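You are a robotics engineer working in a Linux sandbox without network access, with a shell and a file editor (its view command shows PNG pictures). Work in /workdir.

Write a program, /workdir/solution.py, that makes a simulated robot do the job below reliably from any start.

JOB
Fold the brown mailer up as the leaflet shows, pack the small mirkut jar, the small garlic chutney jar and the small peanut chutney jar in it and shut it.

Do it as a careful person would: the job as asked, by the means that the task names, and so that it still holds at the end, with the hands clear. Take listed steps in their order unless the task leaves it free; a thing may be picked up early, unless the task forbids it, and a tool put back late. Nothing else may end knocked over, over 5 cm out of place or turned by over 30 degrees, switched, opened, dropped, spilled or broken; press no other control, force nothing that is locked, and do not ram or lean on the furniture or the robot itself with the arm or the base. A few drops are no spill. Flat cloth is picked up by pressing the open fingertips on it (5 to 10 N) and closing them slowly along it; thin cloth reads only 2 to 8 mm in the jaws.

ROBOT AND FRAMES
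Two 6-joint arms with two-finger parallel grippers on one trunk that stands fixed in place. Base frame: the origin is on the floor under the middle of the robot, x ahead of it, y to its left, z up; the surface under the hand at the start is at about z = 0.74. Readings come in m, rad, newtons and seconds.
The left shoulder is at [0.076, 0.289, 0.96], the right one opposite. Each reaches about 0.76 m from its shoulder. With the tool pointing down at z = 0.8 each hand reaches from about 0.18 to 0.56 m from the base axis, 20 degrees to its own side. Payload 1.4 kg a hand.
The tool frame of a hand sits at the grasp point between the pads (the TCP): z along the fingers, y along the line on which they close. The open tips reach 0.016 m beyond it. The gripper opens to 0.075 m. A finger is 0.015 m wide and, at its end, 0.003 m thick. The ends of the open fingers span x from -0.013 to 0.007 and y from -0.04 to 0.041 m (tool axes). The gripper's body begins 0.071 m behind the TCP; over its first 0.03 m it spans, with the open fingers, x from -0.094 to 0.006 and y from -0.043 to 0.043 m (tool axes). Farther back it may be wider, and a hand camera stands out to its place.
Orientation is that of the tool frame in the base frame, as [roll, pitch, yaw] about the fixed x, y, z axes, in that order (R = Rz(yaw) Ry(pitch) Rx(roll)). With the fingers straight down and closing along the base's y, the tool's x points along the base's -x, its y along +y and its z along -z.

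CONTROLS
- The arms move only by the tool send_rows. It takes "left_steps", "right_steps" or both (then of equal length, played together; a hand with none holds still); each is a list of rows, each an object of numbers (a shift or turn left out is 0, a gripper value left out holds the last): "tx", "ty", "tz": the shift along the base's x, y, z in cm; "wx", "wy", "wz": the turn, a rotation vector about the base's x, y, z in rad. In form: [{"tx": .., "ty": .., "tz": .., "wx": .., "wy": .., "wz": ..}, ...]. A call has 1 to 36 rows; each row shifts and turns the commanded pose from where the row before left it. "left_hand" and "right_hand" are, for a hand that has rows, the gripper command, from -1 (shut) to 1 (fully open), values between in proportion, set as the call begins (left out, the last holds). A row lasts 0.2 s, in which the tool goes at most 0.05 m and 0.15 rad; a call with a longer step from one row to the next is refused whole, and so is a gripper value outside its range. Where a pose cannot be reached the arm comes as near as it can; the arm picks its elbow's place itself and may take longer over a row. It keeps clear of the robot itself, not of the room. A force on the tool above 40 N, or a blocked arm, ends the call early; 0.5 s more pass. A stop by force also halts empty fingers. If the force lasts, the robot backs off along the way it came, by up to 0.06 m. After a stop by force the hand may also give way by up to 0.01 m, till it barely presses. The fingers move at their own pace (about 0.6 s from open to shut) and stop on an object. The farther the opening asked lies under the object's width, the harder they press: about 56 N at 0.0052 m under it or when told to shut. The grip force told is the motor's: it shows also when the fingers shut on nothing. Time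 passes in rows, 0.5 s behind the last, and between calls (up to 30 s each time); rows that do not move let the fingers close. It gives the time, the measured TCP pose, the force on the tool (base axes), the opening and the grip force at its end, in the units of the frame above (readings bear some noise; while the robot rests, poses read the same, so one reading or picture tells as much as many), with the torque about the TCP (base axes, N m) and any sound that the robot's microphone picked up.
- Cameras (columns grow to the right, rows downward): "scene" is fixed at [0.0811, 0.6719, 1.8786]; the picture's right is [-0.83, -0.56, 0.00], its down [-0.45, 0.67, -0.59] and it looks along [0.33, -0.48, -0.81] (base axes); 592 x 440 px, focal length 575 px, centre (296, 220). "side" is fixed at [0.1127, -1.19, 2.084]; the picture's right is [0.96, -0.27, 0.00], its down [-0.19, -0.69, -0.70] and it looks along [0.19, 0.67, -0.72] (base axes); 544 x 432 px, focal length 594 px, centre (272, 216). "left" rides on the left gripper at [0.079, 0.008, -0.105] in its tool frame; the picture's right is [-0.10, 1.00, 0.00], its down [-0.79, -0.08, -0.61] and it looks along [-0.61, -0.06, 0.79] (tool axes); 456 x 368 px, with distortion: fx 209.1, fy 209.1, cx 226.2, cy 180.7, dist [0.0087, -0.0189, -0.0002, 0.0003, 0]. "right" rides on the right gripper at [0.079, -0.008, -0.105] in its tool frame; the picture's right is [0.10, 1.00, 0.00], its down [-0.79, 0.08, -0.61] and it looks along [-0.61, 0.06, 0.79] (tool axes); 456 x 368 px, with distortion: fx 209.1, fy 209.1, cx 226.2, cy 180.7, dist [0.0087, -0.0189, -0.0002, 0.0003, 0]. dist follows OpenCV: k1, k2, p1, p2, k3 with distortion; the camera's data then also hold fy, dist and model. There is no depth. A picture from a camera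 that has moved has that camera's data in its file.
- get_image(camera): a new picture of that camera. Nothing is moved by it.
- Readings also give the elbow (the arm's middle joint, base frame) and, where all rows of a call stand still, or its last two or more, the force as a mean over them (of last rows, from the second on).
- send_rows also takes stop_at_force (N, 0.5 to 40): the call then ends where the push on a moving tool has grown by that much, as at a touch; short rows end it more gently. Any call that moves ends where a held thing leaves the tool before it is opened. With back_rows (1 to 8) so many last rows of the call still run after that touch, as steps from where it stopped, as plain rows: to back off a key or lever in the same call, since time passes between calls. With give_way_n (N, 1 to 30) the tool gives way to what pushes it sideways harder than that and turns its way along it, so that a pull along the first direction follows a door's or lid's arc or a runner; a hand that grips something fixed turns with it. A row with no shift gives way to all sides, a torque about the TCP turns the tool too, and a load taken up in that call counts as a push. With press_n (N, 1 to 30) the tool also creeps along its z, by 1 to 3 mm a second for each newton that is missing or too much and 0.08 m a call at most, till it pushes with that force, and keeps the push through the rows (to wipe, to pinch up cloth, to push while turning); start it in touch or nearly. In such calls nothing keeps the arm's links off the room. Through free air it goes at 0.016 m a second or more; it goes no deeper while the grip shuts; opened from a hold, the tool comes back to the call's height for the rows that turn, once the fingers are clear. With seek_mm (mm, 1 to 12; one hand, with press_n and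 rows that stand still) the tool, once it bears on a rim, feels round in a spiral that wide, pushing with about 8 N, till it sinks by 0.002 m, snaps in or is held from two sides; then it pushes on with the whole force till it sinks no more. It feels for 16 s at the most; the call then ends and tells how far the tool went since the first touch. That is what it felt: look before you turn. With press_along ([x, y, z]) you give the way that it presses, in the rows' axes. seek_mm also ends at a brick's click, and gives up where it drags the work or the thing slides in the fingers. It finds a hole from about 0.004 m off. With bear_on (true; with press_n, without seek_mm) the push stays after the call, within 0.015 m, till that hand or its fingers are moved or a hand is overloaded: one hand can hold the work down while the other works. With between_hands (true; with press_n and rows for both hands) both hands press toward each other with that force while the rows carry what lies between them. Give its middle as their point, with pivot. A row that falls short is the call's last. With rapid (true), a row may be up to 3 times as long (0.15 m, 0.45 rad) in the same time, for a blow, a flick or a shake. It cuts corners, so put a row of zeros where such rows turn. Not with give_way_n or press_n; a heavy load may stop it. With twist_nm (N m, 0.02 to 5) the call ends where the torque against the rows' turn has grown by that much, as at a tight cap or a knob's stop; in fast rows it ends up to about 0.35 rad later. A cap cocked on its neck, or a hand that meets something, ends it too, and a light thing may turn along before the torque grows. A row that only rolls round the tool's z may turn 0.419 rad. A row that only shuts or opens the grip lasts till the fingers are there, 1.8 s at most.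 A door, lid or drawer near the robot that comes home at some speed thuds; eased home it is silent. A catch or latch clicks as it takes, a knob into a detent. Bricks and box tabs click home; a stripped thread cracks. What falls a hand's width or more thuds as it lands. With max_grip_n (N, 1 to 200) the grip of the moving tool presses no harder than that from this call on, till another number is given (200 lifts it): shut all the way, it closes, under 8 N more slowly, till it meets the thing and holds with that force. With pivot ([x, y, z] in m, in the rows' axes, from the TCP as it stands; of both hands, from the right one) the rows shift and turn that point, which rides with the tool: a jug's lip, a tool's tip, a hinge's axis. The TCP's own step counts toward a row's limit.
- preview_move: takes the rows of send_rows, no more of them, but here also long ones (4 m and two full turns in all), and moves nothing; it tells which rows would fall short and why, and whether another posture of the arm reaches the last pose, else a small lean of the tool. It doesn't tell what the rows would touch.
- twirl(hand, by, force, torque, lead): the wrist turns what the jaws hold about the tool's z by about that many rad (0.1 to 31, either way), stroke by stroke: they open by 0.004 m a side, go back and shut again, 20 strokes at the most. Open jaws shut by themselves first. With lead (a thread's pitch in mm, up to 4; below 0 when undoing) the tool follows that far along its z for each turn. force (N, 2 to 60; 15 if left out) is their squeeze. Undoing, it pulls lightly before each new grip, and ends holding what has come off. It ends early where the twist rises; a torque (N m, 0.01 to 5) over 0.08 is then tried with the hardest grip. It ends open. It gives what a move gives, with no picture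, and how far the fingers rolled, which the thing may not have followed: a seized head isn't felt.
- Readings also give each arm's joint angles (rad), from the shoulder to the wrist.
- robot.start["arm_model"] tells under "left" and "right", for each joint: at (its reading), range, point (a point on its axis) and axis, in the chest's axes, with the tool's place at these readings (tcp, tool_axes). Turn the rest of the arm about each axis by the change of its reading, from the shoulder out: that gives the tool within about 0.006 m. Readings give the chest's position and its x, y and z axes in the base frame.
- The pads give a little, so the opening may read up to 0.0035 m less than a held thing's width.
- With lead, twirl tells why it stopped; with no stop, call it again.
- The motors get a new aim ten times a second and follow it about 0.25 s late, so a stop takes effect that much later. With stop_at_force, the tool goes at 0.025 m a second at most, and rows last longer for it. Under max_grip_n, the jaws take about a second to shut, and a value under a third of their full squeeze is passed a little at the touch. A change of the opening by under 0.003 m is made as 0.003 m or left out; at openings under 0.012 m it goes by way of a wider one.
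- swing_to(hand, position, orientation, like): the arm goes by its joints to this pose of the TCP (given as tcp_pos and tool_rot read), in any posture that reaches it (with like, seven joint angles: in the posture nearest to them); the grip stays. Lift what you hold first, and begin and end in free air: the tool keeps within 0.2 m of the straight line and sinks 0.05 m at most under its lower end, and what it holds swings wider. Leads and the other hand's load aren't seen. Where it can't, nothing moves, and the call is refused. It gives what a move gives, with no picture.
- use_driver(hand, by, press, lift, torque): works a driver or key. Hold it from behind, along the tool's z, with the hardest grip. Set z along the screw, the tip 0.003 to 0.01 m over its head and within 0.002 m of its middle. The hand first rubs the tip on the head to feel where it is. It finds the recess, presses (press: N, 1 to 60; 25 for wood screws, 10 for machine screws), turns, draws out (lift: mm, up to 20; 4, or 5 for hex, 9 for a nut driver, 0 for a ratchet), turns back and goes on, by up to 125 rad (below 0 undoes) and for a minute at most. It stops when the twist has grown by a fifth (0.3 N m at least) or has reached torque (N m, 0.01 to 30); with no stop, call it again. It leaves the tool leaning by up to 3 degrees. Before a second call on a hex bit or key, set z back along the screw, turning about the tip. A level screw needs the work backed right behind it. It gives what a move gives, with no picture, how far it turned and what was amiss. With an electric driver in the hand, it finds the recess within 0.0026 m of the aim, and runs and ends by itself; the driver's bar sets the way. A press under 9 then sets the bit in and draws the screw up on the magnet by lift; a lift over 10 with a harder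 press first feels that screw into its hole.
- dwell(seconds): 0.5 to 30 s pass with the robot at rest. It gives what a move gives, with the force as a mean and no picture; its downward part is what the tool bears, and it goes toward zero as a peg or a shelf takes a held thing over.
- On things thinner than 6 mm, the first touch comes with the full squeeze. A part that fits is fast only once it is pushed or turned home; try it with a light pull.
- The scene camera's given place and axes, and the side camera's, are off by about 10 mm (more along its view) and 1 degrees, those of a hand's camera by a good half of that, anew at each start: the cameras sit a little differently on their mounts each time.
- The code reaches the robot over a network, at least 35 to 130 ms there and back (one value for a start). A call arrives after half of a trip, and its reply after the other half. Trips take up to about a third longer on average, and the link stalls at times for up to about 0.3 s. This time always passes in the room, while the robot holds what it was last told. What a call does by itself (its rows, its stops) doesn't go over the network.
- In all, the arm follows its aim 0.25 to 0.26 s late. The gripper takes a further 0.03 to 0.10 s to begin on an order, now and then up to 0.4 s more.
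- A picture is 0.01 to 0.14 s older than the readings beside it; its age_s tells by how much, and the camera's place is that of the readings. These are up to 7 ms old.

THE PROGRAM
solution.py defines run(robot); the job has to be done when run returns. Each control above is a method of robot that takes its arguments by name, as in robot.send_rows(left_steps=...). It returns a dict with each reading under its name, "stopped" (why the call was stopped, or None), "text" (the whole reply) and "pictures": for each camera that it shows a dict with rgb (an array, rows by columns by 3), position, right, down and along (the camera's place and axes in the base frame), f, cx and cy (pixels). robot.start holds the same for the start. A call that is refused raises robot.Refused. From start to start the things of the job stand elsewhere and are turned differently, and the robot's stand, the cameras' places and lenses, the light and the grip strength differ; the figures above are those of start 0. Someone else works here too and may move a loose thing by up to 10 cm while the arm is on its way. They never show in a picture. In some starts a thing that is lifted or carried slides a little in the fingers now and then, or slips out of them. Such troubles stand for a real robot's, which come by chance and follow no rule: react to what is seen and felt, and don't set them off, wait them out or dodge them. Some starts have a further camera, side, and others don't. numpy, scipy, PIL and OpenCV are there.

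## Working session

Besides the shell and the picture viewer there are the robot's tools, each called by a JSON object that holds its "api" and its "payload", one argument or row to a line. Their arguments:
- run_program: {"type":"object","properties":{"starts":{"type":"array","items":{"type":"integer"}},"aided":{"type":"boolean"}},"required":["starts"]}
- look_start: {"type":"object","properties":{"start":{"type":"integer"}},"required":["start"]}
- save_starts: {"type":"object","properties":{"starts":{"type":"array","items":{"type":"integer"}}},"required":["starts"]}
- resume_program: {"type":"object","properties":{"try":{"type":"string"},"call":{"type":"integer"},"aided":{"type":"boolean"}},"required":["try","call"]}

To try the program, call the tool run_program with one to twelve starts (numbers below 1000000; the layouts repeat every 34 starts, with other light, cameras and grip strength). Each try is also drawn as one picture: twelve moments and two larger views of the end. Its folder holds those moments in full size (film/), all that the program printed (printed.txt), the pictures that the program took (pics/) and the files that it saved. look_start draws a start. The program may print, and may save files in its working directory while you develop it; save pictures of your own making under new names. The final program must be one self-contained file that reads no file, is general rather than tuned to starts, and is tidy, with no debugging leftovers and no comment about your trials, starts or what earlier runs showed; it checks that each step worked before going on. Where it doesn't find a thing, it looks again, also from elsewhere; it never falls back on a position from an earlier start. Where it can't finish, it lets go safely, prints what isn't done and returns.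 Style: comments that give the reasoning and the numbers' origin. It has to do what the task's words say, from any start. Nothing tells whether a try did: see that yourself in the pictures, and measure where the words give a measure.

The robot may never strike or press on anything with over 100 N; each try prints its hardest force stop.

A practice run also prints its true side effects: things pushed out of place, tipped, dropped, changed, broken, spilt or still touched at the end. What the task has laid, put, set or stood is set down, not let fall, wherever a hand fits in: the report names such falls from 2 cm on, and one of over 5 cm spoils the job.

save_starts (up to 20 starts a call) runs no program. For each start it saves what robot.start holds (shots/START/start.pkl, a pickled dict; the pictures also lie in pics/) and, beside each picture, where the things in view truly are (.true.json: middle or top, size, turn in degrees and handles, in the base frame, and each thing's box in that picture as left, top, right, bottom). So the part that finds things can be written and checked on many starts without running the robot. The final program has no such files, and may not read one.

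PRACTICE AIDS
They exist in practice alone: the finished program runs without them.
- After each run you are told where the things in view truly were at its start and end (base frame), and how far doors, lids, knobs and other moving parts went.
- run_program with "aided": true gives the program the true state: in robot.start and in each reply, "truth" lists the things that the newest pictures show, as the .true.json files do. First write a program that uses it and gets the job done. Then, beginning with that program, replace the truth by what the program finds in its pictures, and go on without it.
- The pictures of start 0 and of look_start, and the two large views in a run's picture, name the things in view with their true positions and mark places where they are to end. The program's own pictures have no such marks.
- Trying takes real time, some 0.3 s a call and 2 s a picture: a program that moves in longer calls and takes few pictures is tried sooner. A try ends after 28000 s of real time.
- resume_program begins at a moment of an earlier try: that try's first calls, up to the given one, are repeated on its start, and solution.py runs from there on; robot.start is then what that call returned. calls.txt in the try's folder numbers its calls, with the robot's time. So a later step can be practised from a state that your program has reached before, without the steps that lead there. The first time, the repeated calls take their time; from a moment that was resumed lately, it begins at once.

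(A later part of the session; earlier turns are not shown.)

{"api": "run_program", "payload": {
  "starts": [35,44,47,51],
  "aided": true
}}

```text
start 35: the program ran to its end; ended at 998 s after 927 calls; force stops 2, the hardest at 57 N; side effects: none; picture: runs/075_start35/film.png
truly, at the start (base frame, m): brown mailer middle [0.427, 0.072, 0.741], turned -90.0 degrees; small mirkut jar middle [0.685, -0.253, 0.766], turned 130.0 degrees; brown mailer inside top [0.431, 0.072, 0.743], turned -90.0 degrees; small garlic chutney jar middle [0.608, -0.281, 0.766], turned 130.0 degrees; small peanut chutney jar middle [0.531, -0.309, 0.766], turned 130.0 degrees; brown mailer front wall middle [0.337, 0.073, 0.741], turned to 0.0 degrees (shut 90.0, open 0.0); brown mailer right front ear middle [0.337, -0.047, 0.741], turned to -0.0 degrees (shut 90.0, open 0.0); brown mailer left front ear middle [0.339, 0.193, 0.741], turned to -0.0 degrees (shut 90.0, open 0.0); brown mailer right outer wall middle [0.426, -0.06, 0.741], turned to -0.0 degrees (shut 90.0, open 0.0); brown mailer right wall top middle [0.426, -0.097, 0.741], turned to 0.0 degrees (shut 90.0, open 0.0); brown mailer right inner wall middle [0.426, -0.133, 0.741], turned to 0.0 degrees (shut 90.0, open 0.0); brown mailer left outer wall middle [0.428, 0.204, 0.741], turned to -0.0 degrees (shut 90.0, open 0.0); rice tin middle [0.415, -0.635, 0.762], turned -90.0 degrees; brown mailer back wall middle [0.517, 0.072, 0.741], turned to -0.0 degrees (shut 90.0, open 0.0); brown mailer right back ear middle [0.515, -0.048, 0.741], turned to 0.0 degrees (shut 90.0, open 0.0); brown mailer left wall top middle [0.428, 0.241, 0.741], turned to 0.0 degrees (shut 90.0, open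 0.0)
truly, at the end (base frame, m): brown mailer middle [0.421, 0.129, 0.741], turned -85.0 degrees; small mirkut jar middle [0.418, 0.183, 0.765], turned -141.0 degrees; brown mailer inside top [0.425, 0.129, 0.743], turned -85.0 degrees; small garlic chutney jar middle [0.421, 0.131, 0.765], turned -137.0 degrees; small peanut chutney jar middle [0.423, 0.084, 0.765], turned -134.0 degrees; rice tin middle [0.415, -0.635, 0.762], turned -90.0 degrees; brown mailer left wall top middle [0.413, 0.224, 0.808], turned to 93.0 degrees (shut 90.0, open 0.0); brown mailer left front ear middle [0.382, 0.221, 0.774], turned to 89.5 degrees (shut 90.0, open 0.0); brown mailer left outer wall middle [0.413, 0.227, 0.775], turned to 89.6 degrees (shut 90.0, open 0.0); brown mailer left inner wall middle [0.414, 0.22, 0.775], turned to 86.4 degrees (shut 90.0, open 0.0); brown mailer left lid wing middle [0.415, 0.213, 0.782], turned to 96.1 degrees (shut 90.0, open 0.0); brown mailer left back ear middle [0.444, 0.226, 0.773], turned to 89.5 degrees (shut 90.0, open 0.0); top lunch tin middle [0.555, -0.635, 0.762], turned -90.0 degrees; brown mailer lid middle [0.421, 0.129, 0.806], turned to 91.3 degrees (shut 90.0, open 0.0); brown mailer front wall middle [0.364, 0.124, 0.775], turned to 89.3 degrees (shut 90.0, open 0.0); brown mailer tuck flap middle [0.367, 0.124, 0.774], turned to 88.3 degrees (shut 90.0, open 0.0)
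truly, parts that move: brown mailer front wall turns from 90 (shut) to 0 (open) degrees: 0 at the start, 0 to 148.2 on the way, 89.3 at the end; brown mailer right front ear turns from 90 (shut) to 0 (open) degrees: -0 at the start, -32.8 to 144.3 on the way, 89.5 at the end; brown mailer left front ear turns from 90 (shut) to 0 (open) degrees: -0 at the start, -32.8 to 144.2 on the way, 89.5 at the end; brown mailer right outer wall turns from 90 (shut) to 0 (open) degrees: -0 at the start, -0.6 to 90.3 on the way, 89.6 at the end; brown mailer right wall top turns from 90 (shut) to 0 (open) degrees: 0 at the start, 0 to 95.4 on the way, 91.9 at the end; brown mailer right inner wall turns from 90 (shut) to 0 (open) degrees: 0 at the start, 0 to 109.9 on the way, 87.5 at the end; brown mailer left outer wall turns from 90 (shut) to 0 (open) degrees: -0 at the start, -2.7 to 90.4 on the way, 89.6 at the end; brown mailer back wall turns from 90 (shut) to 0 (open) degrees: -0 at the start, -0 to 147.9 on the way, 90 at the end
 y5 t0 L~91 rW=97 lW~96 T~88
    r tip[  71.3 -361.6    7.6] lag[ 9.9 -1.2  0.5][-0. -2. -0.] E[ 3.5 -0.3 -2.3] g2.2
[988] drag: (421,129,0) y5 t0 L~91 rW=97 lW~96 T~88
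    r tip[ 104.  -365.     7.9] lag[6.7 0.1 0.2][-0. -1.  0.] E[ 4.1 -0.  -1.9] g2.2
[989] drag: (421,129,0) y5 t0 L~91 rW=97 lW~96 T~88
    r tip[ 152.8 -366.7   11.2] lag[-12.7  -0.3  -3.1][-0.  3.  0.] E[-1.  -0.4  0.1] g2.2
   tray [ 609.3 -291. ] -160 err [ 181.9 -416.8  -72.2]
[995] slid: (421,129,0) y5 t0 L~91 rW=97 lW~96 T~88
    r tip[ 146.4 -366.4  144.8] lag[ 1.  -0.6  4.1][-0. -0. -0.] E[-0.2 -0.1  0.8] g26.2
DONE

start 44: the program ran to its end; ended at 1087 s after 1098 calls; force stops 1, the hardest at 40 N; side effects: gift tray was pushed out of place; picture: runs/075_start44/film.png
truly, at the start (base frame, m): brown mailer middle [0.471, 0.095, 0.741], turned -120.0 degrees; small mirkut jar middle [0.618, -0.3, 0.766], turned -26.0 degrees; brown mailer inside top [0.474, 0.093, 0.743], turned -120.0 degrees; small garlic chutney jar middle [0.678, -0.243, 0.766], turned -26.0 degrees; small peanut chutney jar middle [0.737, -0.187, 0.766], turned -26.0 degrees; brown mailer right front ear middle [0.334, 0.034, 0.741], turned to -0.0 degrees (shut 90.0, open 0.0); brown mailer right inner wall middle [0.369, -0.084, 0.741], turned to 0.0 degrees (shut 90.0, open 0.0); brown mailer right wall top middle [0.387, -0.052, 0.741], turned to 0.0 degrees (shut 90.0, open 0.0); brown mailer right outer wall middle [0.406, -0.02, 0.741], turned to -0.0 degrees (shut 90.0, open 0.0); brown mailer front wall middle [0.393, 0.139, 0.741], turned to 0.0 degrees (shut 90.0, open 0.0); brown mailer right back ear middle [0.488, -0.054, 0.741], turned to 0.0 degrees (shut 90.0, open 0.0); brown mailer right lid wing middle [0.571, -0.091, 0.741], turned to 0.0 degrees (shut 90.0, open 0.0); brown mailer left front ear middle [0.454, 0.243, 0.741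], turned to -0.0 degrees (shut 90.0, open 0.0); brown mailer back wall middle [0.549, 0.05, 0.741], turned to -0.0 degrees (shut 90.0, open 0.0); brown mailer left outer wall middle [0.536, 0.209, 0.741], turned to -0.0 degrees (shut 90.0, open 0.0); jar tray middle [0.678, -0.243, 0.747], turned 44.0 degrees
truly, at the end (base frame, m): brown mailer middle [0.426, 0.131, 0.741], turned -86.0 degrees; small mirkut jar middle [0.422, 0.182, 0.765], turned 73.0 degrees; brown mailer inside top [0.43, 0.131, 0.743], turned -86.0 degrees; small garlic chutney jar middle [0.425, 0.135, 0.765], turned 66.0 degrees; small peanut chutney jar middle [0.429, 0.087, 0.765], turned 56.0 degrees; rice tin middle [0.465, -0.585, 0.762], turned -90.0 degrees; brown mailer left wall top middle [0.42, 0.226, 0.808], turned to 92.8 degrees (shut 90.0, open 0.0); brown mailer left front ear middle [0.388, 0.224, 0.774], turned to 89.5 degrees (shut 90.0, open 0.0); brown mailer left outer wall middle [0.42, 0.229, 0.775], turned to 89.6 degrees (shut 90.0, open 0.0); brown mailer left inner wall middle [0.42, 0.222, 0.775], turned to 86.6 degrees (shut 90.0, open 0.0); brown mailer left lid wing middle [0.422, 0.214, 0.782], turned to 98.1 degrees (shut 90.0, open 0.0); brown mailer left back ear middle [0.451, 0.228, 0.773], turned to 89.5 degrees (shut 90.0, open 0.0); jar tray middle [0.542, -0.318, 0.747], turned 36.0 degrees; brown mailer lid middle [0.427, 0.131, 0.806], turned to 91.2 degrees (shut 90.0, open 0.0); brown mailer front wall middle [0.369, 0.127, 0.775], turned to 89.2 degrees (shut 90.0, open 0.0); brown mailer tuck flap middle [0.372, 0.127, 0.774], turned to 88.4 degrees (shut 90.0, open 0.0)
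truly, parts that move: brown mailer right front ear turns from 90 (shut) to 0 (open) degrees: -0 at the start, -32.4 to 145 on the way, 89.5 at the end; brown mailer right inner wall turns from 90 (shut) to 0 (open) degrees: 0 at the start, 0 to 110.1 on the way, 86.7 at the end; brown mailer right wall top turns from 90 (shut) to 0 (open) degrees: 0 at the start, 0 to 94 on the way, 92.6 at the end; brown mailer right outer wall turns from 90 (shut) to 0 (open) degrees: -0 at the start, -1.5 to 90.4 on the way, 89.6 at the end; brown mailer front wall turns from 90 (shut) to 0 (open) degrees: 0 at the start, 0 to 148.1 on the way, 89.2 at the end; brown mailer right back ear turns from 90 (shut) to 0 (open) degrees: 0 at the start, -27.3 to 142.4 on the way, 89.5 at the end; brown mailer right lid wing turns from 90 (shut) to 0 (open) degrees: 0 at the start, 0 to 172 on the way, 96.7 at the end; brown mailer left front ear turns from 90 (shut) to 0 (open) degrees: -0 at the start, -32.4 to 144.4 on the way, 89.5 at the end
0) y4 t0 L~91 rW=97 lW~98 T~88
    r tip[ 187.3 -309.     7. ] lag[1.9 0.8 2.7][ 0. -0.  0.] E[ 0.4  0.3 -0.6] g0.0
[1076] drag: (426,131,0) y4 t0 L~91 rW=97 lW~98 T~88
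    r tip[ 188.8 -320.4    7.8] lag[ 0.3 -5.2  1.9][-0.  0. -0.] E[-0.8 -1.5 -0.2] g0.0
[1078] drag: (426,131,0) y4 t0 L~91 rW=97 lW~98 T~88
    r tip[ 187.4 -337.     7.2] lag[ 1.6 -6.   2.5][-1. -0. -1.] E[-1.  -2.5 -0.2] g0.0
   tray [ 667.7 -220.7] 44 err [ 244.9 -350.4  -49.8]
[1083] slid: (426,131,0) y4 t0 L~91 rW=97 lW~98 T~88
    r tip[ 184.8 -337.8  140.6] lag[ 2.6 -1.8  6.4][-0. -1. -0.] E[-0.3 -0.4  1.1] g26.0
DONE

start 47: the program ran to its end; ended at 119 s after 149 calls; force stops 1, the hardest at 40 N; side effects: gift tray was pushed out of place; picture: runs/075_start47/film.png
truly, at the start (base frame, m): brown mailer middle [0.353, 0.22, 0.741], turned -26.0 degrees; small mirkut jar middle [0.263, -0.163, 0.766], turned -83.0 degrees; brown mailer inside top [0.354, 0.223, 0.743], turned -26.0 degrees; small garlic chutney jar middle [0.343, -0.182, 0.766], turned -83.0 degrees; small peanut chutney jar middle [0.423, -0.2, 0.766], turned -83.0 degrees; rice tin middle [0.315, -0.585, 0.762], turned -90.0 degrees; top lunch tin middle [0.455, -0.585, 0.762], turned -90.0 degrees; brown mailer front wall middle [0.313, 0.14, 0.741], turned to 0.0 degrees (shut 90.0, open 0.0); brown mailer left front ear middle [0.206, 0.194, 0.741], turned to -0.0 degrees (shut 90.0, open 0.0); brown mailer right front ear middle [0.421, 0.087, 0.741], turned to -0.0 degrees (shut 90.0, open 0.0); brown mailer left outer wall middle [0.234, 0.279, 0.741], turned to -0.0 degrees (shut 90.0, open 0.0); brown mailer left wall top middle [0.201, 0.295, 0.741], turned to -0.0 degrees (shut 90.0, open 0.0); napkin middle [0.387, -0.815, 0.765], its own corners [[0.425, -0.811, 0.741], [0.445, -0.897, 0.741], [0.422, -0.828, 0.79], [0.344, -0.716,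 0.742]], 20% lying open; brown mailer left inner wall middle [0.169, 0.311, 0.741], turned to -0.0 degrees (shut 90.0, open 0.0); brown mailer right outer wall middle [0.471, 0.161, 0.741], turned to -0.0 degrees (shut 90.0, open 0.0); mirkut pot middle [0.57, -0.71, 0.752], turned -90.0 degrees
truly, at the end (base frame, m): brown mailer middle [0.349, 0.172, 0.742], turned -52.0 degrees; small mirkut jar middle [0.284, -0.264, 0.766], turned -82.0 degrees; brown mailer inside top [0.352, 0.174, 0.743], turned -52.0 degrees; small garlic chutney jar middle [0.365, -0.281, 0.766], turned -82.0 degrees; small peanut chutney jar middle [0.445, -0.297, 0.766], turned -82.0 degrees; brown mailer right outer wall middle [0.43, 0.068, 0.742], turned to 0.0 degrees (shut 90.0, open 0.0); brown mailer right wall top middle [0.453, 0.039, 0.742], turned to 0.0 degrees (shut 90.0, open 0.0); brown mailer right back ear middle [0.493, 0.132, 0.742], turned to 0.0 degrees (shut 90.0, open 0.0); brown mailer right front ear middle [0.353, 0.022, 0.742], turned to 0.0 degrees (shut 90.0, open 0.0); brown mailer right inner wall middle [0.475, 0.01, 0.742], turned to 0.0 degrees (shut 90.0, open 0.0); brown mailer back wall middle [0.42, 0.227, 0.742], turned to -0.0 degrees (shut 90.0, open 0.0); brown mailer front wall middle [0.278, 0.116, 0.742], turned to 0.0 degrees (shut 90.0, open 0.0); brown mailer right lid wing middle [0.558, 0.194, 0.742], turned to 0.0 degrees (shut 90.0, open 0.0); brown mailer lid middle [0.489, 0.282, 0.742], turned to 0.0 degrees (shut 90.0, open 0.0); brown mailer left outer wall middle [0.267, 0.275, 0.742], turned to -0.0 degrees (shut 90.0, open 0.0); brown mailer left back ear middle [0.344, 0.321, 0.742], turned to 0.0 degrees (shut 90.0, open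 0.0)
truly, parts that move: brown mailer front wall turns from 90 (shut) to 0 (open) degrees: 0 at the start, 0 to 0 on the way, 0 at the end; brown mailer left front ear turns from 90 (shut) to 0 (open) degrees: -0 at the start, -0 to -0 on the way, 0 at the end; brown mailer right front ear turns from 90 (shut) to 0 (open) degrees: -0 at the start, -0 to -0 on the way, 0 at the end; brown mailer left outer wall turns from 90 (shut) to 0 (open) degrees: -0 at the start, -0 to -0 on the way, -0 at the end; brown mailer left wall top turns from 90 (shut) to 0 (open) degrees: -0 at the start, -0 to -0 on the way, -0 at the end; brown mailer left inner wall turns from 90 (shut) to 0 (open) degrees: -0 at the start, -0 to -0 on the way, -0 at the end; brown mailer right outer wall turns from 90 (shut) to 0 (open) degrees: -0 at the start, -0 to -0 on the way, 0 at the end; brown mailer left lid wing turns from 90 (shut) to 0 (open) degrees: 0 at the start, 0 to 0 on the way, 0 at the end
 -2.1][ 0.  1. -1.] E[-3.3 -1.5 -6.1] g75.0
   extra {'stopped in row 2 (left hand)': 'the force on the tool passed its limit at 40 N (the readings are from after the stop); the commanded pose is now the measured one'}
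   STOP stopped in row 2 (left hand): the force on the tool passed its limit at 40 N (the readings are from after the stop); the commanded pose is now the measured one
FAILED Blocked('a hand was stopped: stopped in row 2 (left hand): the force on the tool passed its limit at 40 N (the readings are from after the stop); the commanded pose is now the measured one') (951, 'play')

start 51: the program ran to its end; ended at 324 s after 338 calls; force stops 0; side effects: gift tray was pushed out of place; picture: runs/075_start51/film.png
truly, at the start (base frame, m): brown mailer middle [0.473, 0.137, 0.741], turned -89.0 degrees; small mirkut jar middle [0.578, -0.253, 0.766], turned -71.0 degrees; brown mailer inside top [0.477, 0.137, 0.743], turned -89.0 degrees; small garlic chutney jar middle [0.659, -0.255, 0.766], turned -71.0 degrees; small peanut chutney jar middle [0.741, -0.256, 0.766], turned -71.0 degrees; brown mailer right front ear middle [0.388, 0.015, 0.741], turned to -0.0 degrees (shut 90.0, open 0.0); brown mailer front wall middle [0.383, 0.135, 0.741], turned to 0.0 degrees (shut 90.0, open 0.0); brown mailer right inner wall middle [0.478, -0.068, 0.741], turned to 0.0 degrees (shut 90.0, open 0.0); brown mailer right outer wall middle [0.476, 0.005, 0.741], turned to -0.0 degrees (shut 90.0, open 0.0); brown mailer right wall top middle [0.477, -0.032, 0.741], turned to 0.0 degrees (shut 90.0, open 0.0); brown mailer left front ear middle [0.381, 0.255, 0.741], turned to -0.0 degrees (shut 90.0, open 0.0); jar tray middle [0.659, -0.255, 0.747], turned -1.0 degrees; brown mailer left outer wall middle [0.47, 0.269, 0.741], turned to -0.0 degrees (shut 90.0, open 0.0); brown mailer right back ear middle [0.565, 0.019, 0.741], turned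 to 0.0 degrees (shut 90.0, open 0.0); brown mailer back wall middle [0.563, 0.139, 0.741], turned to -0.0 degrees (shut 90.0, open 0.0); brown mailer left wall top middle [0.469, 0.306, 0.741], turned to 0.0 degrees (shut 90.0, open 0.0)
truly, at the end (base frame, m): brown mailer middle [0.42, 0.121, 0.742], turned -82.0 degrees; small mirkut jar middle [0.408, -0.27, 0.766], turned -69.0 degrees; brown mailer inside top [0.424, 0.121, 0.743], turned -82.0 degrees; small garlic chutney jar middle [0.49, -0.269, 0.766], turned -69.0 degrees; small peanut chutney jar middle [0.572, -0.268, 0.766], turned -69.0 degrees; brown mailer right front ear middle [0.348, -0.01, 0.742], turned to 0.3 degrees (shut 90.0, open 0.0); brown mailer left front ear middle [0.316, 0.227, 0.742], turned to 0.0 degrees (shut 90.0, open 0.0); brown mailer right outer wall middle [0.438, -0.01, 0.742], turned to 0.0 degrees (shut 90.0, open 0.0); brown mailer left outer wall middle [0.402, 0.251, 0.742], turned to -0.0 degrees (shut 90.0, open 0.0); brown mailer right wall top middle [0.443, -0.047, 0.742], turned to 0.0 degrees (shut 90.0, open 0.0); brown mailer left wall top middle [0.397, 0.288, 0.742], turned to 0.0 degrees (shut 90.0, open 0.0); brown mailer right inner wall middle [0.448, -0.082, 0.742], turned to 0.0 degrees (shut 90.0, open 0.0); brown mailer left inner wall middle [0.392, 0.324, 0.742], turned to 0.0 degrees (shut 90.0, open 0.0); brown mailer front wall middle [0.331, 0.108, 0.742], turned to -0.0 degrees (shut 90.0, open 0.0); brown mailer right back ear middle [0.524, 0.014, 0.742], turned to 0.0 degrees (shut 90.0, open 0.0); brown mailer left back ear middle [0.491, 0.252, 0.742], turned to 0.0 degrees (shut 90.0, open 0.0)
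truly, parts that move: brown mailer right front ear turns from 90 (shut) to 0 (open) degrees: -0 at the start, -0 to 0.3 on the way, 0.3 at the end; brown mailer front wall turns from 90 (shut) to 0 (open) degrees: 0 at the start, 0 to 0 on the way, -0 at the end; brown mailer right inner wall turns from 90 (shut) to 0 (open) degrees: 0 at the start, 0 to 0 on the way, 0 at the end; brown mailer right outer wall turns from 90 (shut) to 0 (open) degrees: -0 at the start, -0 to -0 on the way, 0 at the end; brown mailer right wall top turns from 90 (shut) to 0 (open) degrees: 0 at the start, 0 to 0 on the way, 0 at the end; brown mailer left front ear turns from 90 (shut) to 0 (open) degrees: -0 at the start, -0 to -0 on the way, 0 at the end; brown mailer left outer wall turns from 90 (shut) to 0 (open) degrees: -0 at the start, -0 to -0 on the way, -0 at the end; brown mailer right back ear turns from 90 (shut) to 0 (open) degrees: 0 at the start, 0 to 0 on the way, 0 at the end
[298] raise_front: (430,120,8) F0 B-0 t0
== raise_front4 call 312
   extra {'stopped in row 16 (left hand)': 'the arm was blocked (hand on something outside); the commanded pose is now the measured one'}
   STOP stopped in row 16 (left hand): the arm was blocked (hand on something outside); the commanded pose is now the measured one
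BLOCKED a hand was stopped: stopped in row 16 (left hand): the arm was blocked (hand on something outside); the commanded pose is now the measured one
LOC [324] raise_front: (430,120,8) F-0 B-0 t0
FAILED Unfinished('the front does not stay folded') (1868, 'bend')
```

```bash
cd /workdir; wc -l src/*.py; ls tools
```

```text
  105 src/a_base.py
  100 src/b_mailer.py
  391 src/c_view.py
  382 src/d_arm.py
  277 src/e_setup.py
  497 src/f_fold.py
  179 src/g_job.py
 1931 total
calfit.py
calfit2.py
dbg.py
dev.py
dry.py
dryall.py
ds.py
ed.py
evalfit.py
fingerfit.py
kin.py
lg.py
lib.py
mk.sh
model.py
off.py
pnp.py
sheet.py
tmpl.py
touch.py
window.py
```

```bash
cd /workdir; cat src/g_job.py
```

```text
# ---------------------------------------------------------------- the job

class Job(Steps):
    """The steps in their order, each checked and tried again if it fell short."""

    def __init__(self, rig):
        super().__init__(rig)
        self.table = self.tray = self.tray_home = self.views = None
        self.window = EARLY

    def calibrate(self):
        for _ in range(3):
            result = calibrate(self.rig, find_blank(self.rig) if self.box is None else self.box)
            if result:
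                self.box, views = result
                return views
            self.box = None
        raise Unfinished('the arms could not be calibrated on the flat mailer')

    def survey(self):
        """Pictures of the table's right part."""
        views = []
        for point, heading, lean in (((0.27, -0.27, 0.98), 0, 0), ((0.42, -0.42, 0.95), 50, 10), ((0.45, -0.12, 0.95), -60, 15)):
            self.rig.swing({self.rig.right: hand(point, heading, lean)}, hold=2)
            views.append(self.rig.look('right'))
        return views

    def slide_tray(self, goal):
        self.tray = slide(self.rig, [self.rig.right], RIM, lambda tray: [tray, goal], self.tray,
                          lambda view, tray: fit_tray([view], tray), 0.02)

    def slide_blank(self):
        goal = self.table.work_place(EARLY)
        self.box = slide(self.rig, self.rig.arms.values(), SLOTS, lambda box: self.table.blank_way(box, goal, self.tray),
                         self.box, lambda view, box: fit_mailer([view], box, self.angles), 0.012)

    def slide_box(self):
        """Take the mailer by its front wall and bring it back to the work place."""
        goal, front = self.table.work_place(self.window), fold(self.angles)['front']
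        wall = Handle([front @ pose(turn(Y, -90), mm(-98.5, y, 1.5)) @ hand((0, 0, 0), spin=spin, side=side)
                       for side in (0, 15, -15, 30, -30) for y in (-30, 30) for spin in (90, -90)], 0.036, 0, 0)
        self.box = slide(self.rig, self.rig.arms.values(), wall, lambda box: [box, goal], self.box,
                         lambda view, box: fit_mailer([view], box, self.angles), 0.015)

    def make_room(self):
        """Slide the tray out of the way and the blank to where both hands reach it."""
        views, right = self.calibrate(), self.rig.right
        more = self.survey()
        self.tray = self.tray_home = find_tray(more)
        if self.tray is None:
            raise Unfinished('the tray with the jars is not to be seen')
        self.table = Table(views + more, self.box, self.tray)
        way = self.table.blank_way(self.box, self.table.work_place(EARLY))
        aside = next(self.table.tray_places(self.tray, way, right.pivots[0]), None)
        if aside is None:
            raise Unfinished('there is no room to fold the mailer')
        self.slide_tray(aside)
        begin = self.box
        self.slide_blank()
        if apart(begin, self.box) > 0.04:  # the arms' errors differ from place to place
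            self.calibrate()

    def back_off(self):
        """Take the push off the hands, let go and lift them."""
        rig = self.rig
        for arm in rig.arms.values():
            arm.load = np.zeros(3)
            # Fingers that have come in from the side go out that way, and so does the hand under a flap.
            out = arm.tool @ pose(p=-0.07 * ramp(arm.tool[2, 2], -0.62, -0.45) * Z)
            for path, gap in (([arm.tool], arm.gap), ([], arm.gap + 0.02),
                              ([out, raised(out, np.clip(1000 * (TABLE + 0.17 - out[2, 3]), 0, 150))], arm.gap + 0.02)):
                try:
                    rig.move({arm: path}, speed=0.1, hold=1, gaps={arm: gap})
                except Blocked:
                    pass

    def locate(self):
        """Look at the mailer with both hands; again from a better place if it has moved far."""
        expected, self.expected = self.expected, {}
        for _ in range(3):
            self.go_home()
            before, self.views = self.box, [self.rig.look(side) for side in self.rig.arms]
            self.box, angles = fit_folds(self.views, self.box, self.angles, expected)
            if apart(before, self.box) < 0.045:
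                break
        self.angles = angles
        for side in self.rig.arms:  # a side wall that stands by itself is locked, with the ears in it
            if angles[side + ' outer'] > 78 and angles[side + ' rim'] + angles[side + ' inner'] > 155:
                angles |= {f'{side} {part}': 90 for part in ('outer', 'rim', 'inner', 'front ear', 'back ear')}

    def recentre(self):
        """Bring the mailer back if it has strayed from where the hands reach it."""
        place, (_, least, most) = np.r_[self.box[:2, 3], yaw_of(self.box)], self.window
        if ((place < least) | (place > most)).any():
            G.tag = 'recentre'
            self.slide_box() if self.angles['front'] > 30 else self.slide_blank()
            self.locate()

    def attempt(self, step, *args):
        """Do a step and look at what has come of it."""
        try:
            self.recentre()
            G.tag = step.__name__
            step(*args)
        except Blocked as reason:
            print('BLOCKED', reason)
            self.back_off()
        self.locate()

    def bend(self, panel, wanted, least, step, *args):
        """Do a step until a crease stays at the wanted angle; after two goes the least one will do."""
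        for angle in (wanted, wanted, least, least):
            if self.angles[panel] < angle:
                self.attempt(step, *args)
        if self.angles[panel] < least:
            raise Unfinished(f'the {panel} does not stay folded')

    def fold_ears(self, worker, holder):
        self.bend(worker.side + ' back ear', 72, 65, self.fold_back_ear, worker, holder)
        self.bend(worker.side + ' front ear', 72, 65, self.fold_front_ear, worker, holder)

    def fold_up(self):
        pairs = (self.rig.right, self.rig.left), (self.rig.left, self.rig.right)
        self.locate()
        self.bend('front', 35, 35, self.raise_front)
        self.bend('front', 84, 78, self.set_front)
        self.bend('back', 85, 79, self.raise_back)
        for pair in pairs:
            self.fold_ears(*pair)
        self.window = LATE
        for worker, holder in pairs:
            wall = worker.side + ' outer'
            for _ in range(5):
                self.bend(wall, 32, 32, self.lift_side, worker, holder)
                if worker is self.rig.right:  # the first side wall has to pass over ears that lean
                    self.attempt(self.square_up)
                self.attempt(self.fold_side, worker, holder)
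                if self.angles[wall] == 90:
                    break
            else:
                raise Unfinished(f'the {worker.side} side wall does not lock')

    def find_jar(self, name):
        """Middle of a jar's lid: from over the tray or, failing that, from all round."""
        arm = self.rig.right
        middle = self.tray[:3, 3]
        self.rig.swing({arm: hand(middle + mm(0, 0, 190), arm.bearing(middle), 12, at=mm(-40, 0, 16))}, hold=2, gaps={arm: MAX_GAP})
        top = search_jar([self.rig.look(arm.side)], name)
        top = search_jar(self.survey(), name) if top is None else top
        if top is None:
            raise Unfinished(f'the {name} jar is not to be seen')
        return top

    def packed(self, name, y):
        top = fit_jar(self.views, name, apply(self.box, mm(2, y, 47)))
        return top is not None and (np.abs(apply(inverse(self.box), top)[:2]) < (0.04, 0.07)).all()

    def pack(self):
        for name, y in zip(JARS, (48, 0, -48)):
            for _ in range(4):
                self.attempt(self.pack_jar, name, y)
                if self.packed(name, y):
                    break
            else:
                raise Unfinished(f'the {name} jar is not in the mailer')

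    def close_up(self):
        pairs = (self.rig.right, self.rig.left), (self.rig.left, self.rig.right)
        self.bend('tuck', 62, 55, self.fold_tuck)
        for worker, holder in pairs:
            self.bend(worker.side + ' wing', 88, 84, self.fold_wing, worker, holder)
        self.bend('lid', 83, 83, self.shut)

    def tidy(self):
        if apart(self.tray, self.tray_home) > 0.025:
            self.slide_tray(self.tray_home)
        park(self.rig)
```

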